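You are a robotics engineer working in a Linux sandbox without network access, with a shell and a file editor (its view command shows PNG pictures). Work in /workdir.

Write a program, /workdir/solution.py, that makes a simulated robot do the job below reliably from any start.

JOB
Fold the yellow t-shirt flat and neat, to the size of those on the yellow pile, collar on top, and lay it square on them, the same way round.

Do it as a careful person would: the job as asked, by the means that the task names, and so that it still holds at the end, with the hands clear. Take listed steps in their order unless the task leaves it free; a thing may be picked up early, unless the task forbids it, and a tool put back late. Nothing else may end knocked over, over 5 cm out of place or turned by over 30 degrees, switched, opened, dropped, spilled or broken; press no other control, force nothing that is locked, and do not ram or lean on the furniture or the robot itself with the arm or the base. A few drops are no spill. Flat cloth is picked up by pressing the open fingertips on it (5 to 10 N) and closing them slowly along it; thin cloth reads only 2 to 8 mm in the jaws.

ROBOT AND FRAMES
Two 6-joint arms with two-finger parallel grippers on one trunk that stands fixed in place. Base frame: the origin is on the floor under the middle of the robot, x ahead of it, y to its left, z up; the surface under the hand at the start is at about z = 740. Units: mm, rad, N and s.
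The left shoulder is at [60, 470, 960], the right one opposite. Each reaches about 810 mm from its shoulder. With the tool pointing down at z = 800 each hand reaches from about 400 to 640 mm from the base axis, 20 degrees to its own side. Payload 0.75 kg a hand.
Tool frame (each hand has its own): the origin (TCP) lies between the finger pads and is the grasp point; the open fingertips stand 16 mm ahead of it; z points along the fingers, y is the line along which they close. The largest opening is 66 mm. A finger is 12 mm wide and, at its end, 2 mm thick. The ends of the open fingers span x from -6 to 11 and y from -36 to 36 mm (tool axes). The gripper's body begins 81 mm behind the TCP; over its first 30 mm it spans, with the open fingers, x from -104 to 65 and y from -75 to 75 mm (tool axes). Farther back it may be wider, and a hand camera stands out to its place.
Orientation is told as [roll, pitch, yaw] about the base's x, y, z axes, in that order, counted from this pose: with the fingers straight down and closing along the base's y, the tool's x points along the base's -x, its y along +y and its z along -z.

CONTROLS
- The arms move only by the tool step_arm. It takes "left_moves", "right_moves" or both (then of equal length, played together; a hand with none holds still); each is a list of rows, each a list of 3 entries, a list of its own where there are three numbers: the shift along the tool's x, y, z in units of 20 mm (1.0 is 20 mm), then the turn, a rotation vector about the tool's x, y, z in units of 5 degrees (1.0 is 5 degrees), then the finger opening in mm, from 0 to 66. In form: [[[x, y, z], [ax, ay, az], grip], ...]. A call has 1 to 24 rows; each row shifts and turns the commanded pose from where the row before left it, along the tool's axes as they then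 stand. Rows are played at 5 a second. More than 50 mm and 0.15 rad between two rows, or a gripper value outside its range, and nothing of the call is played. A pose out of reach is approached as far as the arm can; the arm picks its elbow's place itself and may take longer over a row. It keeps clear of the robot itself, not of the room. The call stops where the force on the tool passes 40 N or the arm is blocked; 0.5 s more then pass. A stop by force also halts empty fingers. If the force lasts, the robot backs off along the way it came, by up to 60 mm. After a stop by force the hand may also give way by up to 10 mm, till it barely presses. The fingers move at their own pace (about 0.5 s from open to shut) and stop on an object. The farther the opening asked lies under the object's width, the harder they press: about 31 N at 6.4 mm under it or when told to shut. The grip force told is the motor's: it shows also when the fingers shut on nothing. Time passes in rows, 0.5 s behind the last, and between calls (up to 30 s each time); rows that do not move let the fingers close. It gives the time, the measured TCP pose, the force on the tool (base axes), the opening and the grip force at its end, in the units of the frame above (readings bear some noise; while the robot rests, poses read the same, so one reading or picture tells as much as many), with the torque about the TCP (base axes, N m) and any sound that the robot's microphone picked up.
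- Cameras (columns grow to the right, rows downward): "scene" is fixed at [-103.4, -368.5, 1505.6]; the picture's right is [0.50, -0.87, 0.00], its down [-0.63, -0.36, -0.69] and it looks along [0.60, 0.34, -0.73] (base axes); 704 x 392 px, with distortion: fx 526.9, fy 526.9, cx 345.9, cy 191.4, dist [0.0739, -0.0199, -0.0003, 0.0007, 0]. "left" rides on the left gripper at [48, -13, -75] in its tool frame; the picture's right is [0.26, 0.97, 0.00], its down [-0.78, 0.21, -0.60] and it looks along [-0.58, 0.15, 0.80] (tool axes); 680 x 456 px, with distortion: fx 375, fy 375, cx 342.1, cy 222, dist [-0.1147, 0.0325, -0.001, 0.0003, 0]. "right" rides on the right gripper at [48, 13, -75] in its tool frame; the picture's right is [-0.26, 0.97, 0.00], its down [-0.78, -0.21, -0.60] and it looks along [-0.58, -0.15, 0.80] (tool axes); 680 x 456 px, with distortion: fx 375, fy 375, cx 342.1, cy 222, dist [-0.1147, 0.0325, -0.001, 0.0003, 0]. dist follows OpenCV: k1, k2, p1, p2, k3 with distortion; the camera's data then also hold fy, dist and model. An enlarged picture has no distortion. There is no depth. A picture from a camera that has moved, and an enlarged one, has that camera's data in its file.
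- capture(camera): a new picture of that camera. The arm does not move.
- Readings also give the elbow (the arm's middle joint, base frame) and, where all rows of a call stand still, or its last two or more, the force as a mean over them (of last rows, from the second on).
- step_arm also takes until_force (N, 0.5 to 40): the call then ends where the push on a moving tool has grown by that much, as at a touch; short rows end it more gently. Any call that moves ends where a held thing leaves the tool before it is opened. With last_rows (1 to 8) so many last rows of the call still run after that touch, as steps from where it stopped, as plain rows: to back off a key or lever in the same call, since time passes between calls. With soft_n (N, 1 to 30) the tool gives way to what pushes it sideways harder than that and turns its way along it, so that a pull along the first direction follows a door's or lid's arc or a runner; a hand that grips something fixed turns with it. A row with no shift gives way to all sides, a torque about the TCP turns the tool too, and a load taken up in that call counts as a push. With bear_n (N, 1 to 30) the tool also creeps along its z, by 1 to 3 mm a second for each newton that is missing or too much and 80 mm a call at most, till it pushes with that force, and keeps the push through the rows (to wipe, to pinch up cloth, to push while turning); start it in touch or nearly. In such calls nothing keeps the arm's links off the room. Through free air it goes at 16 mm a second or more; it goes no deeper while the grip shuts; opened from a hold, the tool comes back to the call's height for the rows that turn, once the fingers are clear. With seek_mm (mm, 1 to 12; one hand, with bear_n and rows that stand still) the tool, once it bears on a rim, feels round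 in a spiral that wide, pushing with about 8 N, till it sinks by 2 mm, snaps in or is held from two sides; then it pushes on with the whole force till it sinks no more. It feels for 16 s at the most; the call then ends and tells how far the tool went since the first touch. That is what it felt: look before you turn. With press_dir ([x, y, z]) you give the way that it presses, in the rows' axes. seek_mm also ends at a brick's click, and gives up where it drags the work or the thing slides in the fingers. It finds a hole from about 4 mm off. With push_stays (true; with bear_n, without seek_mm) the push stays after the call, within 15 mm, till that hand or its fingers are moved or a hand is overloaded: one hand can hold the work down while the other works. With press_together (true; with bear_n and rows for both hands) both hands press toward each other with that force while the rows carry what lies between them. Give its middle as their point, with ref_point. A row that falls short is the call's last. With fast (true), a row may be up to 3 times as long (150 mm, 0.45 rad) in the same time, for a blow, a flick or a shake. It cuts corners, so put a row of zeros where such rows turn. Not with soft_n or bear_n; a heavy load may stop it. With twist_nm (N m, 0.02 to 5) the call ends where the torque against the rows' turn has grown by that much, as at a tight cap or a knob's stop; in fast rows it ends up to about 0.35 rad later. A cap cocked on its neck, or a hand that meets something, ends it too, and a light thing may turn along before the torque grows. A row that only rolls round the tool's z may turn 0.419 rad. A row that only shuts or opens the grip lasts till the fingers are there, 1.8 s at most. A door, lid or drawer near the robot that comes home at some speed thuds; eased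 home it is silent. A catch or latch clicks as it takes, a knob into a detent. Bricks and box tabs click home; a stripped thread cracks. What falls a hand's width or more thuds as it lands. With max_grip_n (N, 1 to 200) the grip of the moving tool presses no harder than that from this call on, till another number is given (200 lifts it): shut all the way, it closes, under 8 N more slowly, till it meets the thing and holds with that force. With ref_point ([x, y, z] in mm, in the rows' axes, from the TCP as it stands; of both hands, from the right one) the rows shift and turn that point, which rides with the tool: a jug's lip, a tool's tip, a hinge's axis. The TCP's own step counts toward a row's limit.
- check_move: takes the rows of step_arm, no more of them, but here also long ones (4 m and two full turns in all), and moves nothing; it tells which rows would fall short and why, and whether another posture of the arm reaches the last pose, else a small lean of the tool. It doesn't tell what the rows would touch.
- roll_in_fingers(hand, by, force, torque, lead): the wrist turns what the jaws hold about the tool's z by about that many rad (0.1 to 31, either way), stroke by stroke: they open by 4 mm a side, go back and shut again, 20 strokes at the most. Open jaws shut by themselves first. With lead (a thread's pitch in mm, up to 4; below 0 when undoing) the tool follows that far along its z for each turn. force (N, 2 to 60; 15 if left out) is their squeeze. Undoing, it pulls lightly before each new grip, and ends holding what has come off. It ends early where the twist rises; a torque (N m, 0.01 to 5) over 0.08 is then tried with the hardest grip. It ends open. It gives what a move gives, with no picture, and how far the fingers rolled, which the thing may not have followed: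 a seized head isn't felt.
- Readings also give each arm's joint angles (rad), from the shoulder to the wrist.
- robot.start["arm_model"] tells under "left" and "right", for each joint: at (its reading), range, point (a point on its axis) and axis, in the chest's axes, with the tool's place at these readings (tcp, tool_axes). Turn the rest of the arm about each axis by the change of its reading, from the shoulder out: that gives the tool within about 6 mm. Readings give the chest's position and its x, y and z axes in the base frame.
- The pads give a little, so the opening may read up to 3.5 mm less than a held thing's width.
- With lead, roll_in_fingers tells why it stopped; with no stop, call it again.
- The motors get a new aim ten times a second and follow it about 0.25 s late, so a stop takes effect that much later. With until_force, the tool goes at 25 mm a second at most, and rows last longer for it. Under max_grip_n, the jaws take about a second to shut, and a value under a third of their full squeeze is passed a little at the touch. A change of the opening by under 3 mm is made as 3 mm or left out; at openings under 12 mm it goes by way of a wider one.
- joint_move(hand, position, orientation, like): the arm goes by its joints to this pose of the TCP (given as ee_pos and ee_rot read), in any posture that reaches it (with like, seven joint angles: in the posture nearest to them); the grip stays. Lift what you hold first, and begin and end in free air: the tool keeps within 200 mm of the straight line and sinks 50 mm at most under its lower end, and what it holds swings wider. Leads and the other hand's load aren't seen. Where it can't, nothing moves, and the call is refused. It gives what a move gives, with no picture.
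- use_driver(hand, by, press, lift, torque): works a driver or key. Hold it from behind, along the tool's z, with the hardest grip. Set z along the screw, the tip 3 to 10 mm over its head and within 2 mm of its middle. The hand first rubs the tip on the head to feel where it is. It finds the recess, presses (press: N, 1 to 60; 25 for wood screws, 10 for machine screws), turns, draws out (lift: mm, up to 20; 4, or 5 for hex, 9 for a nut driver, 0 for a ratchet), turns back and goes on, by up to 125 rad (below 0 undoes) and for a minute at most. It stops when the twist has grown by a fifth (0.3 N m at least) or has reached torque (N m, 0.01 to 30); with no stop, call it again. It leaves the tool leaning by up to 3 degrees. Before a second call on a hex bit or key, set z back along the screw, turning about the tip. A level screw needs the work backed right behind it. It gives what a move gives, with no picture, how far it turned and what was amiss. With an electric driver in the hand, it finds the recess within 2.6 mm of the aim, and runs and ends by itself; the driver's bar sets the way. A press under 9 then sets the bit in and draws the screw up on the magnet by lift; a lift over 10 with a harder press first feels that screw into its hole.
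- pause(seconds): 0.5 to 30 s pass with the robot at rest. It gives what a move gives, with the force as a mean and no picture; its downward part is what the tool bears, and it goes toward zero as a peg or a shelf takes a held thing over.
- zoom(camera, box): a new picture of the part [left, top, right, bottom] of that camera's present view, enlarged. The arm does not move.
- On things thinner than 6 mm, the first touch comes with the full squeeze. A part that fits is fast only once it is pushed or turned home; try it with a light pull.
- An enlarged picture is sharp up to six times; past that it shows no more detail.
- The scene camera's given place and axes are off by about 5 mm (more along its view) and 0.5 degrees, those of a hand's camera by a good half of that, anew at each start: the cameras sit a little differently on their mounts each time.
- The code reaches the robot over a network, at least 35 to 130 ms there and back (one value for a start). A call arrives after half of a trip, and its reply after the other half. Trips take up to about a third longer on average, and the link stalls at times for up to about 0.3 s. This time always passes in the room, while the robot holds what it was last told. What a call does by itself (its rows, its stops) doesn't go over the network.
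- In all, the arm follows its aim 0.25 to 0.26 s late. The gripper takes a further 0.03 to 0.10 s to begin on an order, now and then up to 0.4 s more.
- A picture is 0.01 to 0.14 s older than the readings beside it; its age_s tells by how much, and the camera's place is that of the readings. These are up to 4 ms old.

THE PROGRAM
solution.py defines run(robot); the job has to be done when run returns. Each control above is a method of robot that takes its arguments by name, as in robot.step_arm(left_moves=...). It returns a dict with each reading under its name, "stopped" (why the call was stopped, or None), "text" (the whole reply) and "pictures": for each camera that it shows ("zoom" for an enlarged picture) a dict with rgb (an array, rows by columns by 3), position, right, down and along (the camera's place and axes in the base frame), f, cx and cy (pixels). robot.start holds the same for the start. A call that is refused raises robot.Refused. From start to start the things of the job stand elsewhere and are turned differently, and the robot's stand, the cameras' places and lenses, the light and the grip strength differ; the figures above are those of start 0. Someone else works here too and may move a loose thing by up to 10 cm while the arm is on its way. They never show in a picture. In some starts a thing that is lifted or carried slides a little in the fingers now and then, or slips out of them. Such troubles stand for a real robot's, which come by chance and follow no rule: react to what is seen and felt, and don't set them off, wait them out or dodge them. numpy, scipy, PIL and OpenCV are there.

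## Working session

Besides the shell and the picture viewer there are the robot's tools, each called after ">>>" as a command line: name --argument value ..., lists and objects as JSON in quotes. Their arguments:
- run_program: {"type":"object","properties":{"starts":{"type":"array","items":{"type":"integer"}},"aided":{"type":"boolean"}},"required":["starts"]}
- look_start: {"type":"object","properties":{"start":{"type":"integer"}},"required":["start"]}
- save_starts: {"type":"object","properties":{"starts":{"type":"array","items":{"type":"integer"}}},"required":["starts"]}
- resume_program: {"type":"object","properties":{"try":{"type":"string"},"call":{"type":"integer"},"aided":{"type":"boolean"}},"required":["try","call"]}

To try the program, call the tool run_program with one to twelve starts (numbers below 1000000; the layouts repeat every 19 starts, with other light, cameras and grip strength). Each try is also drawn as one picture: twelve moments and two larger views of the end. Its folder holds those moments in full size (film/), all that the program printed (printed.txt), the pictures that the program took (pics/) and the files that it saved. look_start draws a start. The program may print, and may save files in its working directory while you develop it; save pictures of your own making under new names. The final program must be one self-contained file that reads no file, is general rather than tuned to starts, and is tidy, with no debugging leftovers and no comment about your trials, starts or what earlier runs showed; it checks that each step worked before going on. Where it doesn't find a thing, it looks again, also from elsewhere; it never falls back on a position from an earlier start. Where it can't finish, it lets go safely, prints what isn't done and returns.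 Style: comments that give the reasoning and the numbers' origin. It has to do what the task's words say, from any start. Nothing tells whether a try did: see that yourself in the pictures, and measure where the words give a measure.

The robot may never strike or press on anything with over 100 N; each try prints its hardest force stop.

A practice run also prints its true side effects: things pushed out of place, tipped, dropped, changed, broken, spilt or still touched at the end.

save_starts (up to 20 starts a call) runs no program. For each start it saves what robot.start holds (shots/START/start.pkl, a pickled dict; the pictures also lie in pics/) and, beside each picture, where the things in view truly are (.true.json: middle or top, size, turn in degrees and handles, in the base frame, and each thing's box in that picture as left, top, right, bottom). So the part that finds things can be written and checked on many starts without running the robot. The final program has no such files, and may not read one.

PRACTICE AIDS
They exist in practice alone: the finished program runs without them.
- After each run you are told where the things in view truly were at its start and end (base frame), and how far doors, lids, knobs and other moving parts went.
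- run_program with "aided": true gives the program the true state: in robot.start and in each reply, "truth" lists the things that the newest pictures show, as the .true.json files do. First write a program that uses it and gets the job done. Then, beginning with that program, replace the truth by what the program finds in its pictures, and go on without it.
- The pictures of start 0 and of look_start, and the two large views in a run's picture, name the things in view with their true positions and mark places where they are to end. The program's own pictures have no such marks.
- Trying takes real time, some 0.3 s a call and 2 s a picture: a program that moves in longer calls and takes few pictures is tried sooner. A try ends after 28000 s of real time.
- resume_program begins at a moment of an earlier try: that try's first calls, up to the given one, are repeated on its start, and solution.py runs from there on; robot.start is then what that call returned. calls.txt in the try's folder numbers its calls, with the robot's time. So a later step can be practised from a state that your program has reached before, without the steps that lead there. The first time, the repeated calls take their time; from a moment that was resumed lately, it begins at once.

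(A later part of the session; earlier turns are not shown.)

```bash
cd /workdir && cat src/a_motion.py
```

```text
import itertools
import re
from contextlib import suppress
from dataclasses import dataclass
from functools import cached_property

import cv2
import numpy as np
from scipy import ndimage
from scipy.interpolate import BPoly
from scipy.optimize import least_squares
from scipy.spatial import cKDTree
from scipy.spatial.transform import Rotation

HANDS = ("left", "right")
TABLE_Z = 740.0   # the work surface, from the task
TIP = 16.0        # the fingertips stand this far ahead of the TCP
OPEN = 66.0
AHEAD, LEFT, UP = np.eye(3)
DOWN = np.diag([-1.0, 1.0, -1.0])   # tool axes at roll = pitch = yaw = 0


class GiveUp(Exception):
    """The job cannot be finished; the message says what is not done."""


class Interrupted(Exception):
    """A step failed in a way that a new look may mend."""


class Unreachable(Interrupted):
    """No safe way was found for a move; nothing of it has been played."""


class Untidy(Exception):
    """The shirt is not as the last step should have left it: it must be folded anew."""


def require(condition, complaint):
    if not condition:
        raise Untidy(complaint)


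# ---------------------------------------------------------------- geometry

def length(v):
    return np.linalg.norm(v, axis=-1)


def unit(v):
    v = np.asarray(v, float)
    return v / np.maximum(length(v), 1e-9)[..., None]


def heading(v):
    return np.arctan2(v[..., 1], v[..., 0])


def direction(angle):
    return np.stack([np.cos(angle), np.sin(angle)], -1)


def across(v):
    """The plane vector v, turned a quarter to the left."""
    return np.stack([-v[..., 1], v[..., 0]], -1)


def wrap(angle, period=2 * np.pi):
    return (angle + period / 2) % period - period / 2


def angle_from(first, second):
    return wrap(heading(second) - heading(first))


def above(xy, height):
    return np.array([xy[0], xy[1], TABLE_Z + height])


def turn(rotvecs):
    rotvecs = np.asarray(rotvecs, float)
    return Rotation.from_rotvec(rotvecs.reshape(-1, 3)).as_matrix().reshape(rotvecs.shape + (3,))


def about(axis, angles):
    return turn(np.multiply.outer(angles, axis))


def rotvec(matrix):
    return Rotation.from_matrix(matrix).as_rotvec()


def tool_axes(yaw, lean=0.0, tilt=0.0):
    """Fingers down, then swung toward the yaw (lean) and to its left (tilt).

    Leaning keeps the closing line level; tilting does not.
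    """
    swing = np.multiply.outer(tilt, AHEAD) - np.multiply.outer(lean, LEFT)
    return about(UP, yaw) @ turn(swing) @ DOWN


def between(first, second, share):
    return (first[0] + share * (second[0] - first[0]),
            first[1] @ turn(share * rotvec(first[1].T @ second[1])))


def dotted(line, spacing=8.0):
    """Evenly spaced points along a line of corners."""
    return np.concatenate([np.linspace(a, b, int(length(np.subtract(b, a)) / spacing) + 1, endpoint=False)
                           for a, b in zip(line, line[1:])])


@dataclass
class Frame:
    """Plane axes of a garment: toward its collar and to the left of that."""

    origin: np.ndarray
    up: np.ndarray
    size: np.ndarray = None   # length and width, where it is a rectangle round the origin

    @property
    def axes(self):
        return np.array([self.up, across(self.up)])

    def place(self, point, side=1):
        return self.origin + self.way(point, side)

    def way(self, vector, side=1):
        return np.multiply(vector, (1, side)) @ self.axes

    def local(self, points):
        return (points - self.origin) @ self.axes.T

    def corners(self):
        return self.place(self.size / 2 * [(1, 1), (1, -1), (-1, -1), (-1, 1)])

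    def outside(self, points):
        """How far points lie beyond the rectangle's edges; below zero within."""
        return (np.abs(self.local(points)) - self.size / 2).max(axis=-1)


# -------------------------------------------------------------------- arms

class Arm:
    """One arm. A pose is (point between the fingertips, tool axes).

    The six angles are base yaw, upper arm's pitch from the vertical, elbow
    bend, forearm roll, wrist bend and tool roll. The true angles are the
    motors' angles plus `offset`, which the calibration finds. The methods
    take whole arrays of poses as well.
    """

    # The joint ranges of arm_model in these angles, less a margin for sag.
    # Elbow and wrist stay bent, so they never pass through a singularity.
    LOW = np.array([-2.0, -1.0, 0.38, -2.9, 0.25, -2.95])
    HIGH = np.array([2.0, 1.38, 2.7, 2.9, 2.14, 2.95])

    # Balls that cover the hand, as (x, y, z from the fingertips, radius):
    # fingers, both ends of their rail, motor, camera, palm and wrist.
    HAND_BALLS = np.array([(0, 0, -45, 28), (0, 50, -112, 36), (0, -50, -112, 36), (-80, 0, -115, 40),
                           (48, 0, -95, 22), (0, 0, -165, 38), (0, 0, -216, 38)], float)
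    FOREARM_BALLS = np.array([0.17, 0.35, 0.55, 0.77, 1.0])   # from wrist to elbow
    RADII = np.r_[HAND_BALLS[:, 3], np.full(len(FOREARM_BALLS), 33)]

    def __init__(self, name, start):
        model = start["arm_model"][name]
        points = np.array(model["point"] + [model["tcp"]]) + start["chest position"]
        shoulder, elbow, wrist, tcp = points[[1, 3, 5, 7]]
        self.name = name
        self.side = np.sign(shoulder[1])
        self.shoulder = shoulder
        self.upper = length(elbow - shoulder)
        self.fore = length(wrist - elbow)
        self.hand = length(tcp - wrist) + TIP
        self.offset = np.zeros(6)
        self.mount = np.zeros(6)   # the camera's turn and shift on the tool
        self.grip = OPEN
        self.read(start)
        self.sent = self.motors    # the pose that the next row starts from
        self.adrift = False        # after rows that were not played in full, that pose is a guess
        # High up before its own shoulder, the hand is out of the other's way.
        self.rest = (above((370, 400 * self.side), 420), tool_axes(-0.2 * self.side, 0.3))

    def read(self, reply):
        axes = Rotation.from_euler("xyz", reply[self.name + "_ee_rot"]).as_matrix() @ DOWN
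        self.motors = (np.array(reply[self.name + "_ee_pos"]) + TIP * axes[:, 2], axes)
        self.force = np.array(reply[self.name + "_force"])
        self.width = reply[self.name + "_gripper_width"]

    def angles(self, pose):
        tip, axes = pose
        wrist = tip - self.hand * axes[..., 2] - self.shoulder
        a, b, c = self.upper, self.fore, length(wrist)
        bend = np.pi - np.arccos(np.clip((a * a + b * b - c * c) / (2 * a * b), -1, 1))
        pitch = np.arccos(wrist[..., 2] / c) - np.arccos(np.clip((a * a + c * c - b * b) / (2 * a * c), -1, 1))
        forearm = about(UP, heading(wrist)) @ about(LEFT, pitch + bend - np.pi / 2)
        m = forearm.swapaxes(-1, -2) @ (axes[..., ::-1] * [1, 1, -1])
        return np.stack([heading(wrist), pitch, bend, np.arctan2(m[..., 1, 0], -m[..., 2, 0]),
                         np.arccos(np.clip(m[..., 0, 0], -1, 1)), np.arctan2(m[..., 0, 1], m[..., 0, 2])], -1)

    def elbow(self, q):
        return self.shoulder + self.upper * (about(UP, q[..., 0]) @ about(LEFT, q[..., 1]))[..., 2]

    def pose(self, q):
        forearm = about(UP, q[..., 0]) @ about(LEFT, q[..., 1] + q[..., 2] - np.pi / 2)
        m = forearm @ about(AHEAD, q[..., 3]) @ about(LEFT, q[..., 4]) @ about(AHEAD, q[..., 5])
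        return self.elbow(q) + self.fore * forearm[..., 0] + self.hand * m[..., 0], m[..., ::-1] * [-1, 1, 1]

    def to_true(self, pose):
        return self.pose(self.angles(pose) + self.offset)

    def to_motors(self, pose):
        """The pose to command; one that would lock the elbow straight is drawn in."""
        tip, axes = pose
        wrist = tip - self.hand * axes[:, 2] - self.shoulder
        excess = max(length(wrist) - (self.upper + self.fore) * np.cos(0.3 / 2), 0)
        return self.pose(self.angles((tip - excess * unit(wrist), axes)) - self.offset)

    def allows(self, q, margin=0.0):
        q = q - self.offset
        return np.all((q > self.LOW + margin) & (q < self.HIGH - margin), axis=-1)

    def reaches(self, pose):
        return self.allows(self.angles(pose))

    def balls(self, q):
        tip, axes = self.pose(q)
        hand = tip[..., None, :] + self.HAND_BALLS[:, :3] @ axes.swapaxes(-1, -2)
        wrist = hand[..., -1:, :]
        forearm = wrist + self.FOREARM_BALLS[:, None] * (self.elbow(q)[..., None, :] - wrist)
        return np.concatenate([hand, forearm], -2)

    @property
    def aim(self):
        return self.to_true(self.sent)

    @property
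    def actual(self):
        return self.to_true(self.motors)

    @property
    def holds(self):
        # Empty jaws shut to 0; the thinnest cloth reads about 2 mm.
        return self.grip == 0 and self.width > 0.6


def gap(balls, others):
    """The least distance between the surfaces of two arms."""
    centres = length(balls[..., :, None, :] - others[..., None, :, :])
    return (centres - Arm.RADII[:, None] - Arm.RADII).min(axis=(-1, -2))


@dataclass
class Room:
    """The table's edges and the pile. Until they are seen, only high moves are made."""

    near: float = 200.0
    far: float = 800.0
    left: float = 180.0
    right: float = -580.0
    pile: Frame = None
    pile_height: float = 0.0

    def ground(self, xy, margin):
        """The pile's height where it lies within the margin, else zero. It feels 5 mm higher than it looks."""
        return (self.pile_height + 5) * (self.pile.outside(xy) < margin) if self.pile else 0

    def clearance(self, balls):
        x, y, z = np.moveaxis(balls, -1, 0)
        height = z - TABLE_Z
        table = height - self.ground(balls[..., :2], Arm.RADII)
        table[..., 0] = np.inf   # the fingers may touch it
        # A bench 140 mm higher begins just beyond the left edge, walls beyond the far
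        # and the right one; the robot's own base plate ends at x = 170, 100 mm up.
        bench = np.hypot(np.maximum(self.left + 15 - y, 0), np.maximum(height - 145, 0))
        plate = np.hypot(np.maximum(x - 170, 0), np.maximum(height - 100, 0))
        return (np.minimum.reduce([table, bench, plate, self.far - x, y - self.right]) - Arm.RADII).min(axis=-1)


@dataclass
class Station:
    """A place on the way of held cloth."""

    tips: list               # (x, y, height over the table) for each holding hand
    twist: float = 0.0       # the cloth's turn about the vertical since the pinch
    lean: tuple = (0, 0)     # where the fingers should swing from the vertical, rad
    care: float = 0.1        # how much that lean matters
    step: float = 45.0       # mm a row on the way here
    wring: float = 0.0       # the left hand's own yaw, and the right one's the other way
    cant: float = 0.0        # how far two hands' fingers should point toward each other
    pressing: bool = False   # both fingertips stand on the cloth


class Motion:
    """Plans moves clear of the room and of the other arm, and plays them."""

    MARGIN = 10.0   # mm; an arm comes to rest up to a centimetre off its command
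    SWINGS = np.radians([(lean, tilt) for lean in range(-90, 91, 10) for tilt in range(-90, 91, 10)
                         if np.hypot(lean, tilt) < 95])

    def __init__(self, robot):
        self.robot = robot
        self.room = Room()
        self.arms = [Arm(name, robot.start) for name in HANDS]

    def other(self, arm):
        return self.arms[arm is self.arms[0]]

    def play(self, rows, fast=False):
        """Play rows of {arm: (true pose, opening)}; an arm left out holds still."""
        moves = {arm: [] for arm in self.arms}
        for row in rows:
            goals = {arm: arm.to_motors(row[arm][0]) if arm in row else arm.sent for arm in self.arms}
            steps = {arm: (tip - arm.sent[0] - TIP * (axes - arm.sent[1])[:, 2], rotvec(arm.sent[1].T @ axes))
                     for arm, (tip, axes) in goals.items()}
            # A row may take 50 mm and 0.15 rad, a fast one three times that.
            size = max(max(length(shift) / 49.5, length(twist) / 0.148) for shift, twist in steps.values())
            count = max(1, int(np.ceil(size / (3 if fast else 1))))
            for arm, (shift, twist) in steps.items():
                arm.grip = float(row[arm][1]) if arm in row else arm.grip
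                for i in range(count):
                    axes = arm.sent[1] @ turn(twist * i / count)
                    moves[arm].append([(axes.T @ shift / count / 20).tolist(),
                                       (np.degrees(twist) / count / 5).tolist(), arm.grip])
                arm.sent = goals[arm]
        for i in range(0, len(moves[self.arms[0]]), 24):
            self.call({arm.name + "_moves": moves[arm][i:i + 24] for arm in self.arms}, fast)

    def retreat(self, rows):
        """Play rows that lead away from the work. Cloth that drops off the fingers ends a call; then go on."""
        for _ in range(2):
            with suppress(Interrupted):
                return self.play(rows)
            rows = rows[-1:]
        return self.play(rows)

    def call(self, moves, fast):
        try:
            reply = self.robot.step_arm(fast=fast, **moves)
            trouble = reply["stopped"]
        except self.robot.Refused as refusal:
            reply, trouble = self.robot.pause(seconds=0.5), str(refusal)
        shortfalls = np.array(re.findall(r"short by ([\d.]+) mm and ([\d.]+) rad", reply["text"]), float)
        if len(shortfalls) and np.any(shortfalls.max(0) > (15, 0.25)):   # more than cloth forgives
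            trouble = trouble or "a pose was out of reach"
        for arm in self.arms:
            arm.read(reply)
            arm.adrift |= bool(trouble) or "out of reach" in reply["text"]
            if trouble:
                arm.sent = arm.motors
        if trouble:
            raise Interrupted(trouble)

    def anchor(self, arm):
        """Find the commanded pose again: it lies midway between where the arm stops coming from either side."""
        q, stops = arm.angles(arm.aim), []
        for nudge in (0.03, -0.03):
            self.play([{arm: (arm.pose(angles), arm.grip)} for angles in (q + nudge, q + nudge, q)])
            stops.append(arm.motors)
        arm.sent, arm.adrift = between(*stops, 0.5), False

    @staticmethod
    def line(starts, goals, grip, step=45.0, fast=False):
        """Rows along straight lines between poses, about `step` mm each."""
        count = max(max(length(goals[arm][0] - starts[arm][0]) / step,
                        length(rotvec(starts[arm][1].T @ goals[arm][1])) / (0.3 if fast else 0.13))
                    for arm in goals)
        shares = np.linspace(0, 1, max(1, int(np.ceil(count - 0.05))) + 1)[1:]
        return [{arm: (between(starts[arm], goals[arm], share), grip) for arm in goals} for share in shares]

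    def swing(self, goals, grips=None):
        """Move empty hands through free air, by way of their rest if need be."""
        now = {arm: arm.angles(arm.aim) for arm in self.arms}
        end = {**now, **{arm: arm.angles(pose) for arm, pose in goals.items()}}
        rest = {arm: arm.angles(arm.rest) for arm in self.arms}
        routes = [[now, end]]
        routes += [[now, {**now, arm: end[arm]}, end] for arm in self.arms]
        routes += [[now, {**now, arm: rest[arm]}, {**end, arm: rest[arm]}, end] for arm in self.arms]
        routes += [[now, rest, end]]
        for route in routes:
            legs = [self.joint_path(a, b) for a, b in zip(route, route[1:])]
            paths = {arm: np.concatenate([[now[arm]]] + [leg[arm] for leg in legs]) for arm in self.arms}
            left, right = (arm.balls(paths[arm]) for arm in self.arms)
            room = np.minimum.reduce([gap(left, right), self.room.clearance(left), self.room.clearance(right)])
            # Fast rows cut corners, so they get twice the margin where their ends allow it.
            if room.min() >= min(2 * self.MARGIN, room[0] - 2, room[-1] - 2):
                rows = [{arm: (arm.pose(paths[arm][i]), (grips or {}).get(arm, arm.grip)) for arm in self.arms}
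                        for i in range(1, len(room))]
                return self.play(rows + [{}], fast=True)
        raise Unreachable("no free way for the hands")

    @staticmethod
    def joint_path(first, last):
        """Joint angles row by row, with the fingertips kept from dipping."""
        pace = np.array([0.14, 0.14, 0.18, 0.3, 0.25, 0.35])   # rad a row; slower where heavy
        count = max(2, int(np.ceil(max(np.max(np.abs(last[arm] - first[arm]) / pace) for arm in first))))
        paths = {}
        for arm in first:
            q = np.linspace(first[arm], last[arm], count + 1)
            tips, axes = arm.pose(q)
            tips[:, 2] = np.maximum(tips[:, 2], min(tips[0, 2], tips[-1, 2]))
            raised = arm.angles((tips, axes))
            paths[arm] = np.where(arm.allows(raised)[:, None], raised, q)[1:]
        return paths

    def plan(self, arms, closings, stations):
        """Poses of the holding hands at each station; the first is the pinch.

        The hand that reaches farther has less choice, so it is planned first,
        and once more when the other's way is known.
        """
        tips = np.array([station.tips for station in stations], float) + TABLE_Z * UP
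        balls = {arm: np.tile(arm.balls(arm.angles(arm.rest)), (len(stations), 1, 1)) for arm in self.arms}
        for i, arm in enumerate(arms):   # to begin with, a hand is a column over its fingers
            balls[arm] = tips[:, i, None] + np.linspace(45, 170, len(Arm.RADII))[:, None] * UP
        twists = np.array([station.twist + station.wring * np.array([1, -1]) for station in stations])
        leans = np.array([station.lean for station in stations])
        cants = np.array([station.cant for station in stations])
        plans, costs = {}, {}
        order = sorted(enumerate(arms), key=lambda hand: -length(tips[:, hand[0]] - hand[1].shoulder).max())
        for i, arm in (order * 2)[:2 * len(arms) - 1]:
            inward = (tips.mean(1) - tips[:, i])[:, :2]   # hands nearer than 180 mm both lean apart
            wishes = leans + unit(inward) * np.maximum((90 - length(inward)) / 110, cants)[:, None]
            costs[arm], plans[arm] = self.plan_hand(arm, stations, tips[:, i], heading(closings[i]) + twists[:, i],
                                                    wishes, balls[self.other(arm)])
            balls[arm] = arm.balls(plans[arm])
        return [{arm: arm.pose(plans[arm][i]) for arm in arms} for i in range(len(stations))], sum(costs.values())

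    def plan_hand(self, arm, stations, tips, closings, wishes, others):
        """The cheapest joint angles along the stations, by dynamic programming.

        What costs: closing off the wanted line, leaning off the wanted way,
        and joint travel. The yaw follows the cloth, so as not to wring it.
        """
        cares = np.array([station.care for station in stations])
        pressing = np.array([station.pressing for station in stations])
        level = (self.SWINGS[:, 1] == 0) & (np.abs(self.SWINGS[:, 0]) < 0.9)
        best = (np.inf, None)
        for off, flip in itertools.product(np.radians([0, 15, -15, 30, -30, 45, -45, 65, -65, 90]), (0, np.pi)):
            if 3 * off ** 2 >= best[0]:
                break
            yaws = closings + np.pi / 2 + flip + off
            axes = about(UP, yaws)[:, None] @ tool_axes(0.0, *self.SWINGS.T)
            q = arm.angles((tips[:, None], axes))
            free = arm.allows(q, 0.03)
            # There must be reach left to press, and to come and go from above.
            for lift in (-12, 80):
                free[pressing] &= level & arm.reaches((tips[pressing, None] + lift * UP, axes[pressing]))
            if not free.any(axis=1).all():
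                continue
            balls = arm.balls(q[free])
            free[free] = np.minimum(self.room.clearance(balls), gap(balls, others[np.nonzero(free)[0]])) > self.MARGIN
            ahead = direction(yaws)[:, None]
            swings = self.SWINGS[:, :1] * ahead + self.SWINGS[:, 1:] * across(ahead)
            cost = np.where(free, cares[:, None] * length(swings - wishes[:, None]) ** 2, np.inf)
            total, back = cost[0] + 3 * off ** 2, []
            for i in range(1, len(tips)):
                travel = length(q[i][:, None] - q[i - 1])
                span = max(length(tips[i] - tips[i - 1]), 30) / 100
                options = total + np.where(travel < 1.3, 0.2 * travel ** 2 / span, np.inf)
                back.append(options.argmin(axis=1))
                total = options.min(axis=1) + cost[i]
            if total.min() < best[0]:
                choice = [total.argmin()]
                for links in reversed(back):
                    choice.insert(0, links[choice[0]])
                best = (total.min(), q[np.arange(len(tips)), choice])
        if best[1] is None:
            raise Unreachable(f"the {arm.name} hand cannot follow the cloth's way")
        return best


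def subdivide(stations, spacing=70.0):
    """Stations close enough that straight moves between them stay in reach and keep the cloth taut."""
    dense = stations[:1]
    for a, b in zip(stations, stations[1:]):
        first, last = np.array(a.tips, float), np.array(b.tips, float)
        twist = b.twist - a.twist
        count = int(np.ceil(max(length(last - first).max() / max(2 * b.step, spacing), abs(twist) / 0.4)))
        for share in np.arange(1, count) / max(count, 1):
            tips = sum(weight * (ends.mean(0) + (ends - ends.mean(0)) @ about(UP, part * twist).T)
                       for ends, weight, part in ((first, 1 - share, share), (last, share, share - 1)))
            blend = {name: (1 - share) * np.array(getattr(a, name)) + share * np.array(getattr(b, name))
                     for name in ("twist", "lean", "wring", "cant")}
            dense.append(Station(tips, care=min(a.care, b.care), step=b.step, pressing=a.pressing and b.pressing,
                                 **blend))
        dense.append(b)
    return dense
```

```bash
cd /workdir && cat src/d_shirt.py src/e_work.py; sed -n 240,256p src/f_job.py
```

```text
# --------------------------------------------------------------- the shirt

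# The shirt lying flat, measured in top views, in mm from the middle of its
# hem: (toward the collar, to one side).
HEM = (0, 155)
ARMPIT = (250, 153)
CUFF = (243, 188)
SLEEVE = (322, 238)
SHOULDER = (390, 122)
NECK = (427, 53)
PRINT = (283, 0)      # the middle of the red print on its front
PRINT_AREA = 3950.0
HALF_SHAPE = np.array([(0, 0), HEM, ARMPIT, CUFF, SLEEVE, SHOULDER, (412, 68), NECK, (413, 25), (412, 0)], float)
SHAPE = np.concatenate([HALF_SHAPE, HALF_SHAPE[-2:0:-1] * (1, -1)])
FLAT_AREA = cv2.contourArea(np.float32(SHAPE))
ROLL = 3.0            # a fold is round: its edge lies this much short of its line
PRESSED = 9.0         # the folded shirt's thickness under a fingertip


def pinned(line, marks, spots, side):
    """A line of the flat shape's side, turned and stretched so that two of its marks lie on two spots."""
    line, (a, b) = (np.asarray(points) @ (1, 1j * side) for points in (line, marks))
    p, q = np.asarray(spots) @ (1, 1j)
    line = p + (line - a) * (q - p) / (b - a)
    return np.stack([line.real, line.imag], -1)


class Cloth:
    """A garment as it is seen from above."""

    def __init__(self, mask, red, heights):
        self.mask = mask
        self.points = places(mask)
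        self.heights = heights[mask]
        # The print shows no weave, so heights on it are guesses.
        woven = heights[mask & (cv2.dilate(np.uint8(red), disc(6)) == 0)]
        self.lump = np.ptp(np.percentile(woven, [50, 96])) if len(woven) else np.inf
        self.edge = outline(mask)
        self.near_edge = cKDTree(self.edge)
        self.centre = self.points.mean(0)
        self.area = len(self.points) * CELL ** 2
        self.red = places(red & mask)
        self.print_share = len(self.red) * CELL ** 2 / PRINT_AREA

    def tips(self):
        """The outline's corners: places with cloth on less than 40 % of their surroundings."""
        share = cv2.filter2D(np.float32(self.mask), -1, disc(24) / disc(24).sum())
        columns, rows = np.int32(to_cells(self.edge)).T
        share = ndimage.gaussian_filter1d(share[rows, columns], 1.5, mode="wrap")
        return self.edge[(share < 0.4) & (share == ndimage.minimum_filter1d(share, 25, mode="wrap"))]

    def inward(self, spot):
        return unit(self.points[length(self.points - spot) < 40].mean(0) - spot)

    def corner(self, spot, outward, within=45):
        """The outline's outermost point near a spot."""
        distances = length(self.edge - spot)
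        near = self.edge[distances < max(within, distances.min() + 15)]
        return near[near @ outward > (near @ outward).max() - 2].mean(0)

    def rim(self, start, outward, inset=0.0):
        """Where the line from start leaves the cloth for good, less an inset."""
        offsets = self.points - start
        on_line = np.abs(offsets @ across(outward)) < 5
        require(on_line.any(), "the shirt does not lie as expected")
        return start + ((offsets[on_line] @ outward).max() - inset) * outward

    def agreement(self, points, slack=14):
        """How well points run along the outline, from 0 to 1."""
        return np.mean(1 / (1 + (self.near_edge.query(points)[0] / slack) ** 4))

    def box(self, hint):
        """The rectangle round the cloth, with its up nearest to the hint.

        It is turned as most of the outline runs, so stray bits do not skew it.
        """
        angles = heading(hint) + np.radians(np.arange(-45, 45, 0.5))
        chords = heading(np.roll(self.edge, 25, axis=0) - self.edge)
        votes = np.exp(4 * np.cos(4 * (chords[:, None] - angles))).sum(0)
        frame = Frame(self.centre, direction(angles[votes.argmax()]))
        low, high = np.percentile(frame.local(self.edge), [0, 100], axis=0)
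        return Frame(frame.place((low + high) / 2), frame.up, high - low)

    def flanks(self):
        """The sides that show in the outline, as (sleeve tip, hem corner, side), the clearest first.

        Sleeve and body are matched each by itself, as the sleeve swings about the armpit.
        """
        body, arm = dotted([ARMPIT, HEM, (0, 70)]), dotted([ARMPIT, CUFF, SLEEVE, (360, 173)], 5)

        def likeness(sleeve, armpit, hem, side):
            lines = (pinned(body, (ARMPIT, HEM), (armpit, hem), side),
                     pinned(arm, (ARMPIT, SLEEVE), (armpit, sleeve), side))
            fits = [np.mean(1 / (1 + (self.near_edge.query(line)[0] / 10) ** 2)) for line in lines]
            # Lying flat, the armpit is 248 mm from the hem corner and 110 mm from the tip, with a bend of 0.87 rad.
            strains = np.array([(length(armpit - hem) - 248) / 70, (length(armpit - sleeve) - 110) / 60,
                                (side * angle_from(armpit - hem, sleeve - armpit) - 0.87) / 1.5])
            return np.prod(fits) * np.exp(-strains @ strains)

        found = []
        for (sleeve, hem), side in itertools.product(itertools.permutations(self.tips(), 2), (1, -1)):
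            armpits = self.edge[(abs(length(self.edge - hem) - 245) < 35) & (abs(length(self.edge - sleeve) - 108) < 30)]
            if 280 < length(sleeve - hem) < 385 and len(armpits):
                found.append((max(likeness(sleeve, armpit, hem, side) for armpit in armpits[::3]), (sleeve, hem, side)))
        log("  flanks", sorted(round(float(f[0]), 2) for f in found)[::-1][:3])
        return [flank for score, flank in sorted(found, key=lambda match: -match[0]) if score > 0.37]

    @cached_property
    def flat_shape(self):
        """The frame in which the flat shape fits best, tried with each tip as a hem corner.

        Folds only take cloth inside the flat shape, so cloth beyond it counts against a fit.
        """
        dots, best = dotted(np.r_[SHAPE, SHAPE[:1]]), (-np.inf, Frame(self.centre, LEFT[:2]))
        for tip, side, swing in itertools.product(self.tips(), (1, -1), (-0.2, 0.0, 0.2)):
            frame = Frame(tip, direction(heading(self.inward(tip)) + side * np.pi / 4 + swing))
            frame.origin = tip - frame.way(HEM, side)
            for reach in np.linspace(35, 12, 12):   # draw the shape toward the nearest outline points
                placed = frame.place(dots)
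                distances, nearest = self.near_edge.query(placed)
                weights = 1 / (1 + (distances / reach) ** 4)
                pivot = np.average(placed, 0, weights)
                pulls, levers = self.edge[nearest] - placed, across(placed - pivot)
                twist = weights @ (pulls * levers).sum(1) / (weights @ length(levers) ** 2)
                frame = Frame(frame.origin + np.average(pulls, 0, weights) + twist * across(frame.origin - pivot),
                              direction(heading(frame.up) + twist))
            inside = cv2.fillPoly(np.zeros(self.mask.shape, np.uint8), [np.int32(to_cells(frame.place(SHAPE)))], 1)
            score = self.agreement(frame.place(dots)) - 2 * np.mean(inside[self.mask] == 0)
            if self.print_share > 0.5:
                score += 0.15 * np.exp(-(length(frame.place(PRINT) - self.red.mean(0)) / 50) ** 2)
            best = max(best, (score, frame), key=lambda fit: fit[0])
        return best[1]


# ------------------------------------------------------------------ skills

@dataclass
class Grab:
    """Where a hand pinches the cloth, and the line along which it closes."""

    spot: np.ndarray
    closing: np.ndarray
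    opening: float = 34.0
    thickness: float = 0.0   # of the cloth under the fingertips, where it has many layers
    bulk: float = 0.0        # what the jaws must read if they have them all

    @property
    def fingertips(self):
        return self.spot + np.outer((0.5, -0.5), self.opening * unit(self.closing))


class Worker:
    """What the robot can do: look, calibrate itself and move cloth."""

    def __init__(self, robot):
        self.robot = robot
        self.motion = Motion(robot)
        self.room = self.motion.room
        self.arms = self.left, self.right = self.motion.arms
        self.scene = None   # the fixed camera's colour masks at the last look

    def view(self, arm):
        return View(self.robot.capture(camera=arm.name)["pictures"][arm.name], arm)

    def views_from(self, stops, target=None):
        """Pictures of a target, or else straight down; each stop maps arms to their camera's (x, y, height)."""
        views = []
        for stop in stops:
            poses = {arm: camera_pose(arm, above((x, y), height),
                                      above((x, y - 15 * arm.side) if target is None else target, 0),
                                      np.pi + 0.25 * arm.side) for arm, (x, y, height) in stop.items()}
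            self.motion.swing({arm: poses.get(arm) or arm.rest for arm in self.arms}, dict.fromkeys(self.arms, OPEN))
            views += [self.view(arm) for arm in stop]
        for arm in self.arms:
            if arm.adrift:
                self.motion.anchor(arm)
        return views

    def withdraw(self):
        """Open both hands and take them clear of the work."""
        try:
            self.motion.swing({arm: arm.rest for arm in self.arms}, dict.fromkeys(self.arms, OPEN))
        except Interrupted as trouble:
            print(f"The hands have stopped on their way back: {trouble}.")

    def look(self, stops, target=None, height=3.0):
        return TopView(self.views_from(stops, target), height)

    def look_closely(self, spot, height):
        """A place in the right arm's half of the table, seen by its camera from four sides."""
        middle = np.clip(spot, (380, self.room.right + 210), (560, -150))
        eyes = middle + [(70, 90), (70, -60), (-60, -60), (-60, 90)]
        return self.look([{self.right: (x, y, 440)} for x, y in eyes], spot, height)

    def scene_colours(self):
        """The fixed camera's colour masks, without the arms: in bright light they look like the table."""
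        view = View(self.robot.capture(camera="scene")["pictures"]["scene"])
        balls = [arm.balls(arm.angles(arm.actual)) for arm in self.arms]
        balls += [np.linspace(arm.shoulder, lower[-1], 5) for arm, lower in zip(self.arms, balls)]
        return view.colours() & view.shows_past(np.concatenate(balls), 70)

    def check_unmoved(self):
        """In the fixed camera, cloth and bare table must not have changed places since the look."""
        (yellow, _, table), (yellow_now, _, table_now) = self.scene, self.scene_colours()
        changed = ndimage.binary_opening((yellow & table_now) | (table & yellow_now), np.ones((3, 3)))
        if changed.sum() > 100 + 0.02 * yellow.sum():
            raise Interrupted("something was moved since the last look")

    def calibrate(self, target, views):
        """Find how far the joints truly stand from their readings."""
        views = list(views)
        for arm in self.arms:
            for pose in calibration_poses(arm, target):
                self.motion.swing({arm: pose, self.motion.other(arm): self.motion.other(arm).rest})
                views.append(self.view(arm))
        return fit_offsets(self.arms, views)

    def plan(self, options):
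        """The grabs, stations and poses of the first option that the arms can do.

        An option is (grabs, way): two grabs are for the left and right hand, one for the right.
        """
        for grabs, way in options:
            tips = np.array([(*grab.spot, self.room.ground(grab.fingertips, 0).max() + grab.thickness) for grab in grabs])
            pinch = Station(tips, care=0.6, cant=way[0].cant, pressing=True)
            lift = [] if way[0].pressing else [Station(tips + 15 * UP, cant=pinch.cant)]
            stations = subdivide([pinch] + lift + way)
            for station in stations:
                if not station.pressing:   # the fingers pass over the pile, never through it
                    station.tips = np.array(station.tips, float)
                    station.tips[:, 2] = np.maximum(station.tips[:, 2], 1.3 * self.room.ground(station.tips[:, :2], 35))
            arms = self.arms[-len(grabs):]
            try:
                return dict(zip(arms, grabs)), stations, self.motion.plan(arms, [g.closing for g in grabs], stations)[0]
            except Unreachable:
                continue
        raise Unreachable("the cloth is out of reach")

    def move_cloth(self, options, exact=False, comb=(0, 0)):
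        """Pinch, carry along a way and let go at its end."""
        grabs, stations, poses = self.plan(options)
        motion, arms = self.motion, list(grabs)
        rows = [row for first, last, station in zip(poses[1:], poses[2:], stations[2:])
                for row in motion.line(first, last, 0, station.step, fast=station.step > 50)]
        self.approach(poses[0], grabs)
        try:
            self.press(poses[0])
            self.close_slowly(arms)
            motion.play(motion.line(poses[0], poses[1], 0, 8))
            self.check_hold(arms, "missed")
            if any(arm.width < grab.bulk for arm, grab in grabs.items()):
                raise Interrupted("the pinch has not taken all layers")
            self.carry(rows, fast=any(station.step > 50 for station in stations))
            self.check_hold(arms, "lost")
            if exact:
                self.home_in(poses[-1])
        finally:
            self.let_go(arms, np.append(comb, 0))

    def slide_cloth(self, options):
        """Slide folded cloth under open fingertips.

        Its layers grip each other better than the table, so it moves as one piece.
        """
        grabs, _, poses = self.plan(options)
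        motion = self.motion
        self.approach(poses[0], grabs)
        try:
            self.press(poses[0])
            depths = {arm: (arm.aim[0] - poses[0][arm][0]) * UP for arm in grabs}
            poses = [{arm: (tip + depths[arm], axes) for arm, (tip, axes) in pose.items()} for pose in poses]
            motion.play([row for first, last in zip(poses, poses[1:])
                         for row in motion.line(first, last, self.right.grip, 20)])
            self.home_in(poses[-1])
        finally:
            motion.retreat([{arm: ((arm.aim[0] + lift * UP, arm.aim[1]), arm.grip) for arm in grabs}
                            for lift in (10, 25, 50, 90)])

    def home_in(self, poses):
        """Make up for what friction has held back along the table, by 12 mm at a time."""
        for arm, (tip, _) in list(poses.items()) * 2:
            miss = np.clip(tip - arm.actual[0], -12, 12) * (1, 1, 0)
            if length(miss) > 4:
                self.motion.play([{arm: ((arm.aim[0] + miss, arm.aim[1]), arm.grip)}])

    def carry(self, rows, fast):
        """If the cloth slips from one of two hands, the other still lays it down."""
        try:
            self.motion.play(rows, fast)
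        except Interrupted:
            holding = [arm for arm in rows[0] if arm.holds]
            if not 0 < len(holding) < len(rows[0]):
                raise
            here = np.argmin([length(row[holding[0]][0][0] - holding[0].aim[0]) for row in rows])
            self.motion.play(rows[here + 1:])

    @staticmethod
    def check_hold(arms, verb):
        for arm in arms:
            if not arm.holds:
                raise Interrupted(f"the {arm.name} hand {verb} the cloth")

    def approach(self, poses, grabs):
        goals = {arm: (poses[arm][0] + 80 * UP, poses[arm][1]) if arm in poses else arm.rest for arm in self.arms}
        self.motion.swing(goals, {arm: grab.opening for arm, grab in grabs.items()})

    def press(self, poses):
        """Set the open fingertips on the cloth with the task's 5 to 10 N."""
        trim = dict.fromkeys(poses, 0)

        def lower(*heights):
            self.motion.play([{arm: ((tip + trim[arm] + height * UP, axes), arm.grip)
                               for arm, (tip, axes) in poses.items()} for height in heights])

        lower(50, 25)
        self.check_unmoved()
        trim = {arm: arm.aim[0] - arm.actual[0] for arm in poses}   # what friction holds back
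        friction = {arm: arm.force[2] for arm in poses}
        lower(12, 4, 0)
        for _ in range(5):
            light = [arm for arm in poses if arm.force[2] - friction[arm] < 5]
            if not light:
                break
            trim.update({arm: trim[arm] - 2.5 * UP for arm in light})
            lower(0)

    def close_slowly(self, arms):
        """In six steps, nodding by a millimetre: a row that stood quite still would wait for the fingers."""
        steps = [(-(i % 2), 1 - i / 6) for i in range(1, 7)] + [(1, 0), (2, 0)]
        self.motion.play([{arm: ((arm.aim[0] + nod * UP, arm.aim[1]), share * arm.grip) for arm in arms}
                          for nod, share in steps])

    def let_go(self, arms, comb):
        """Open a little, comb the tuft flat along a vector, and draw the fingers out along themselves."""
        def row(share, back, up, opening):
            return {arm: ((arm.aim[0] + share * comb - back * arm.aim[1][:, 2] + up * UP, arm.aim[1]), opening)
                    for arm in arms}

        rows = [row(0, 0, up, 22) for up in (1, 2, 3)]
        rows += [row(share, 0, 0, 22) for share in (0.3, 0.65, 1) if comb.any()]
        self.motion.retreat(rows + [row(1, 12, 10, 22), row(1, 25, 20, 30), row(1, 30, 55, 30), row(1, 35, 80, 30)])
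        """Hang it by its two ends or, if that has not opened it, by one and what then hung lowest."""
        edge = shirt.edge[::2]
        ends = edge[list(np.unravel_index(length(edge[:, None] - edge).argmax(), (len(edge),) * 2))]
        right, left = sorted(ends, key=lambda end: end @ (-0.3, 1))
        if again:
            right = edge[np.argmax(np.abs((edge - left) @ across(unit(right - left))) + 0.3 * length(edge - left))]
        grabs = [tip_grab(shirt, left), tip_grab(shirt, right)]
        # Ends that lie far apart are taut already, and the tufts in the jaws take up cloth.
        span = 0.92 * length(grabs[0].spot - grabs[1].spot) + 25
        near, left = max(295, self.room.near + 40), self.room.left - max(60, 245 - span / 2)
        near_gap, far_gap = self.room.pile.outside(np.array([(near, left - span), (FAR, left - span)]))
        self.hang_and_lay(grabs, span, 390 if again else 340, far_gap > min(near_gap, 25), near, left)
        self.blind_moves += 1

    def hang_by_side(self, shirt, sleeve, hem, side):
        """Laid back the way it came up, the shirt keeps its face; laid the other way, it turns over."""
        grabs = [tip_grab(shirt, sleeve), tip_grab(shirt, hem)]
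```

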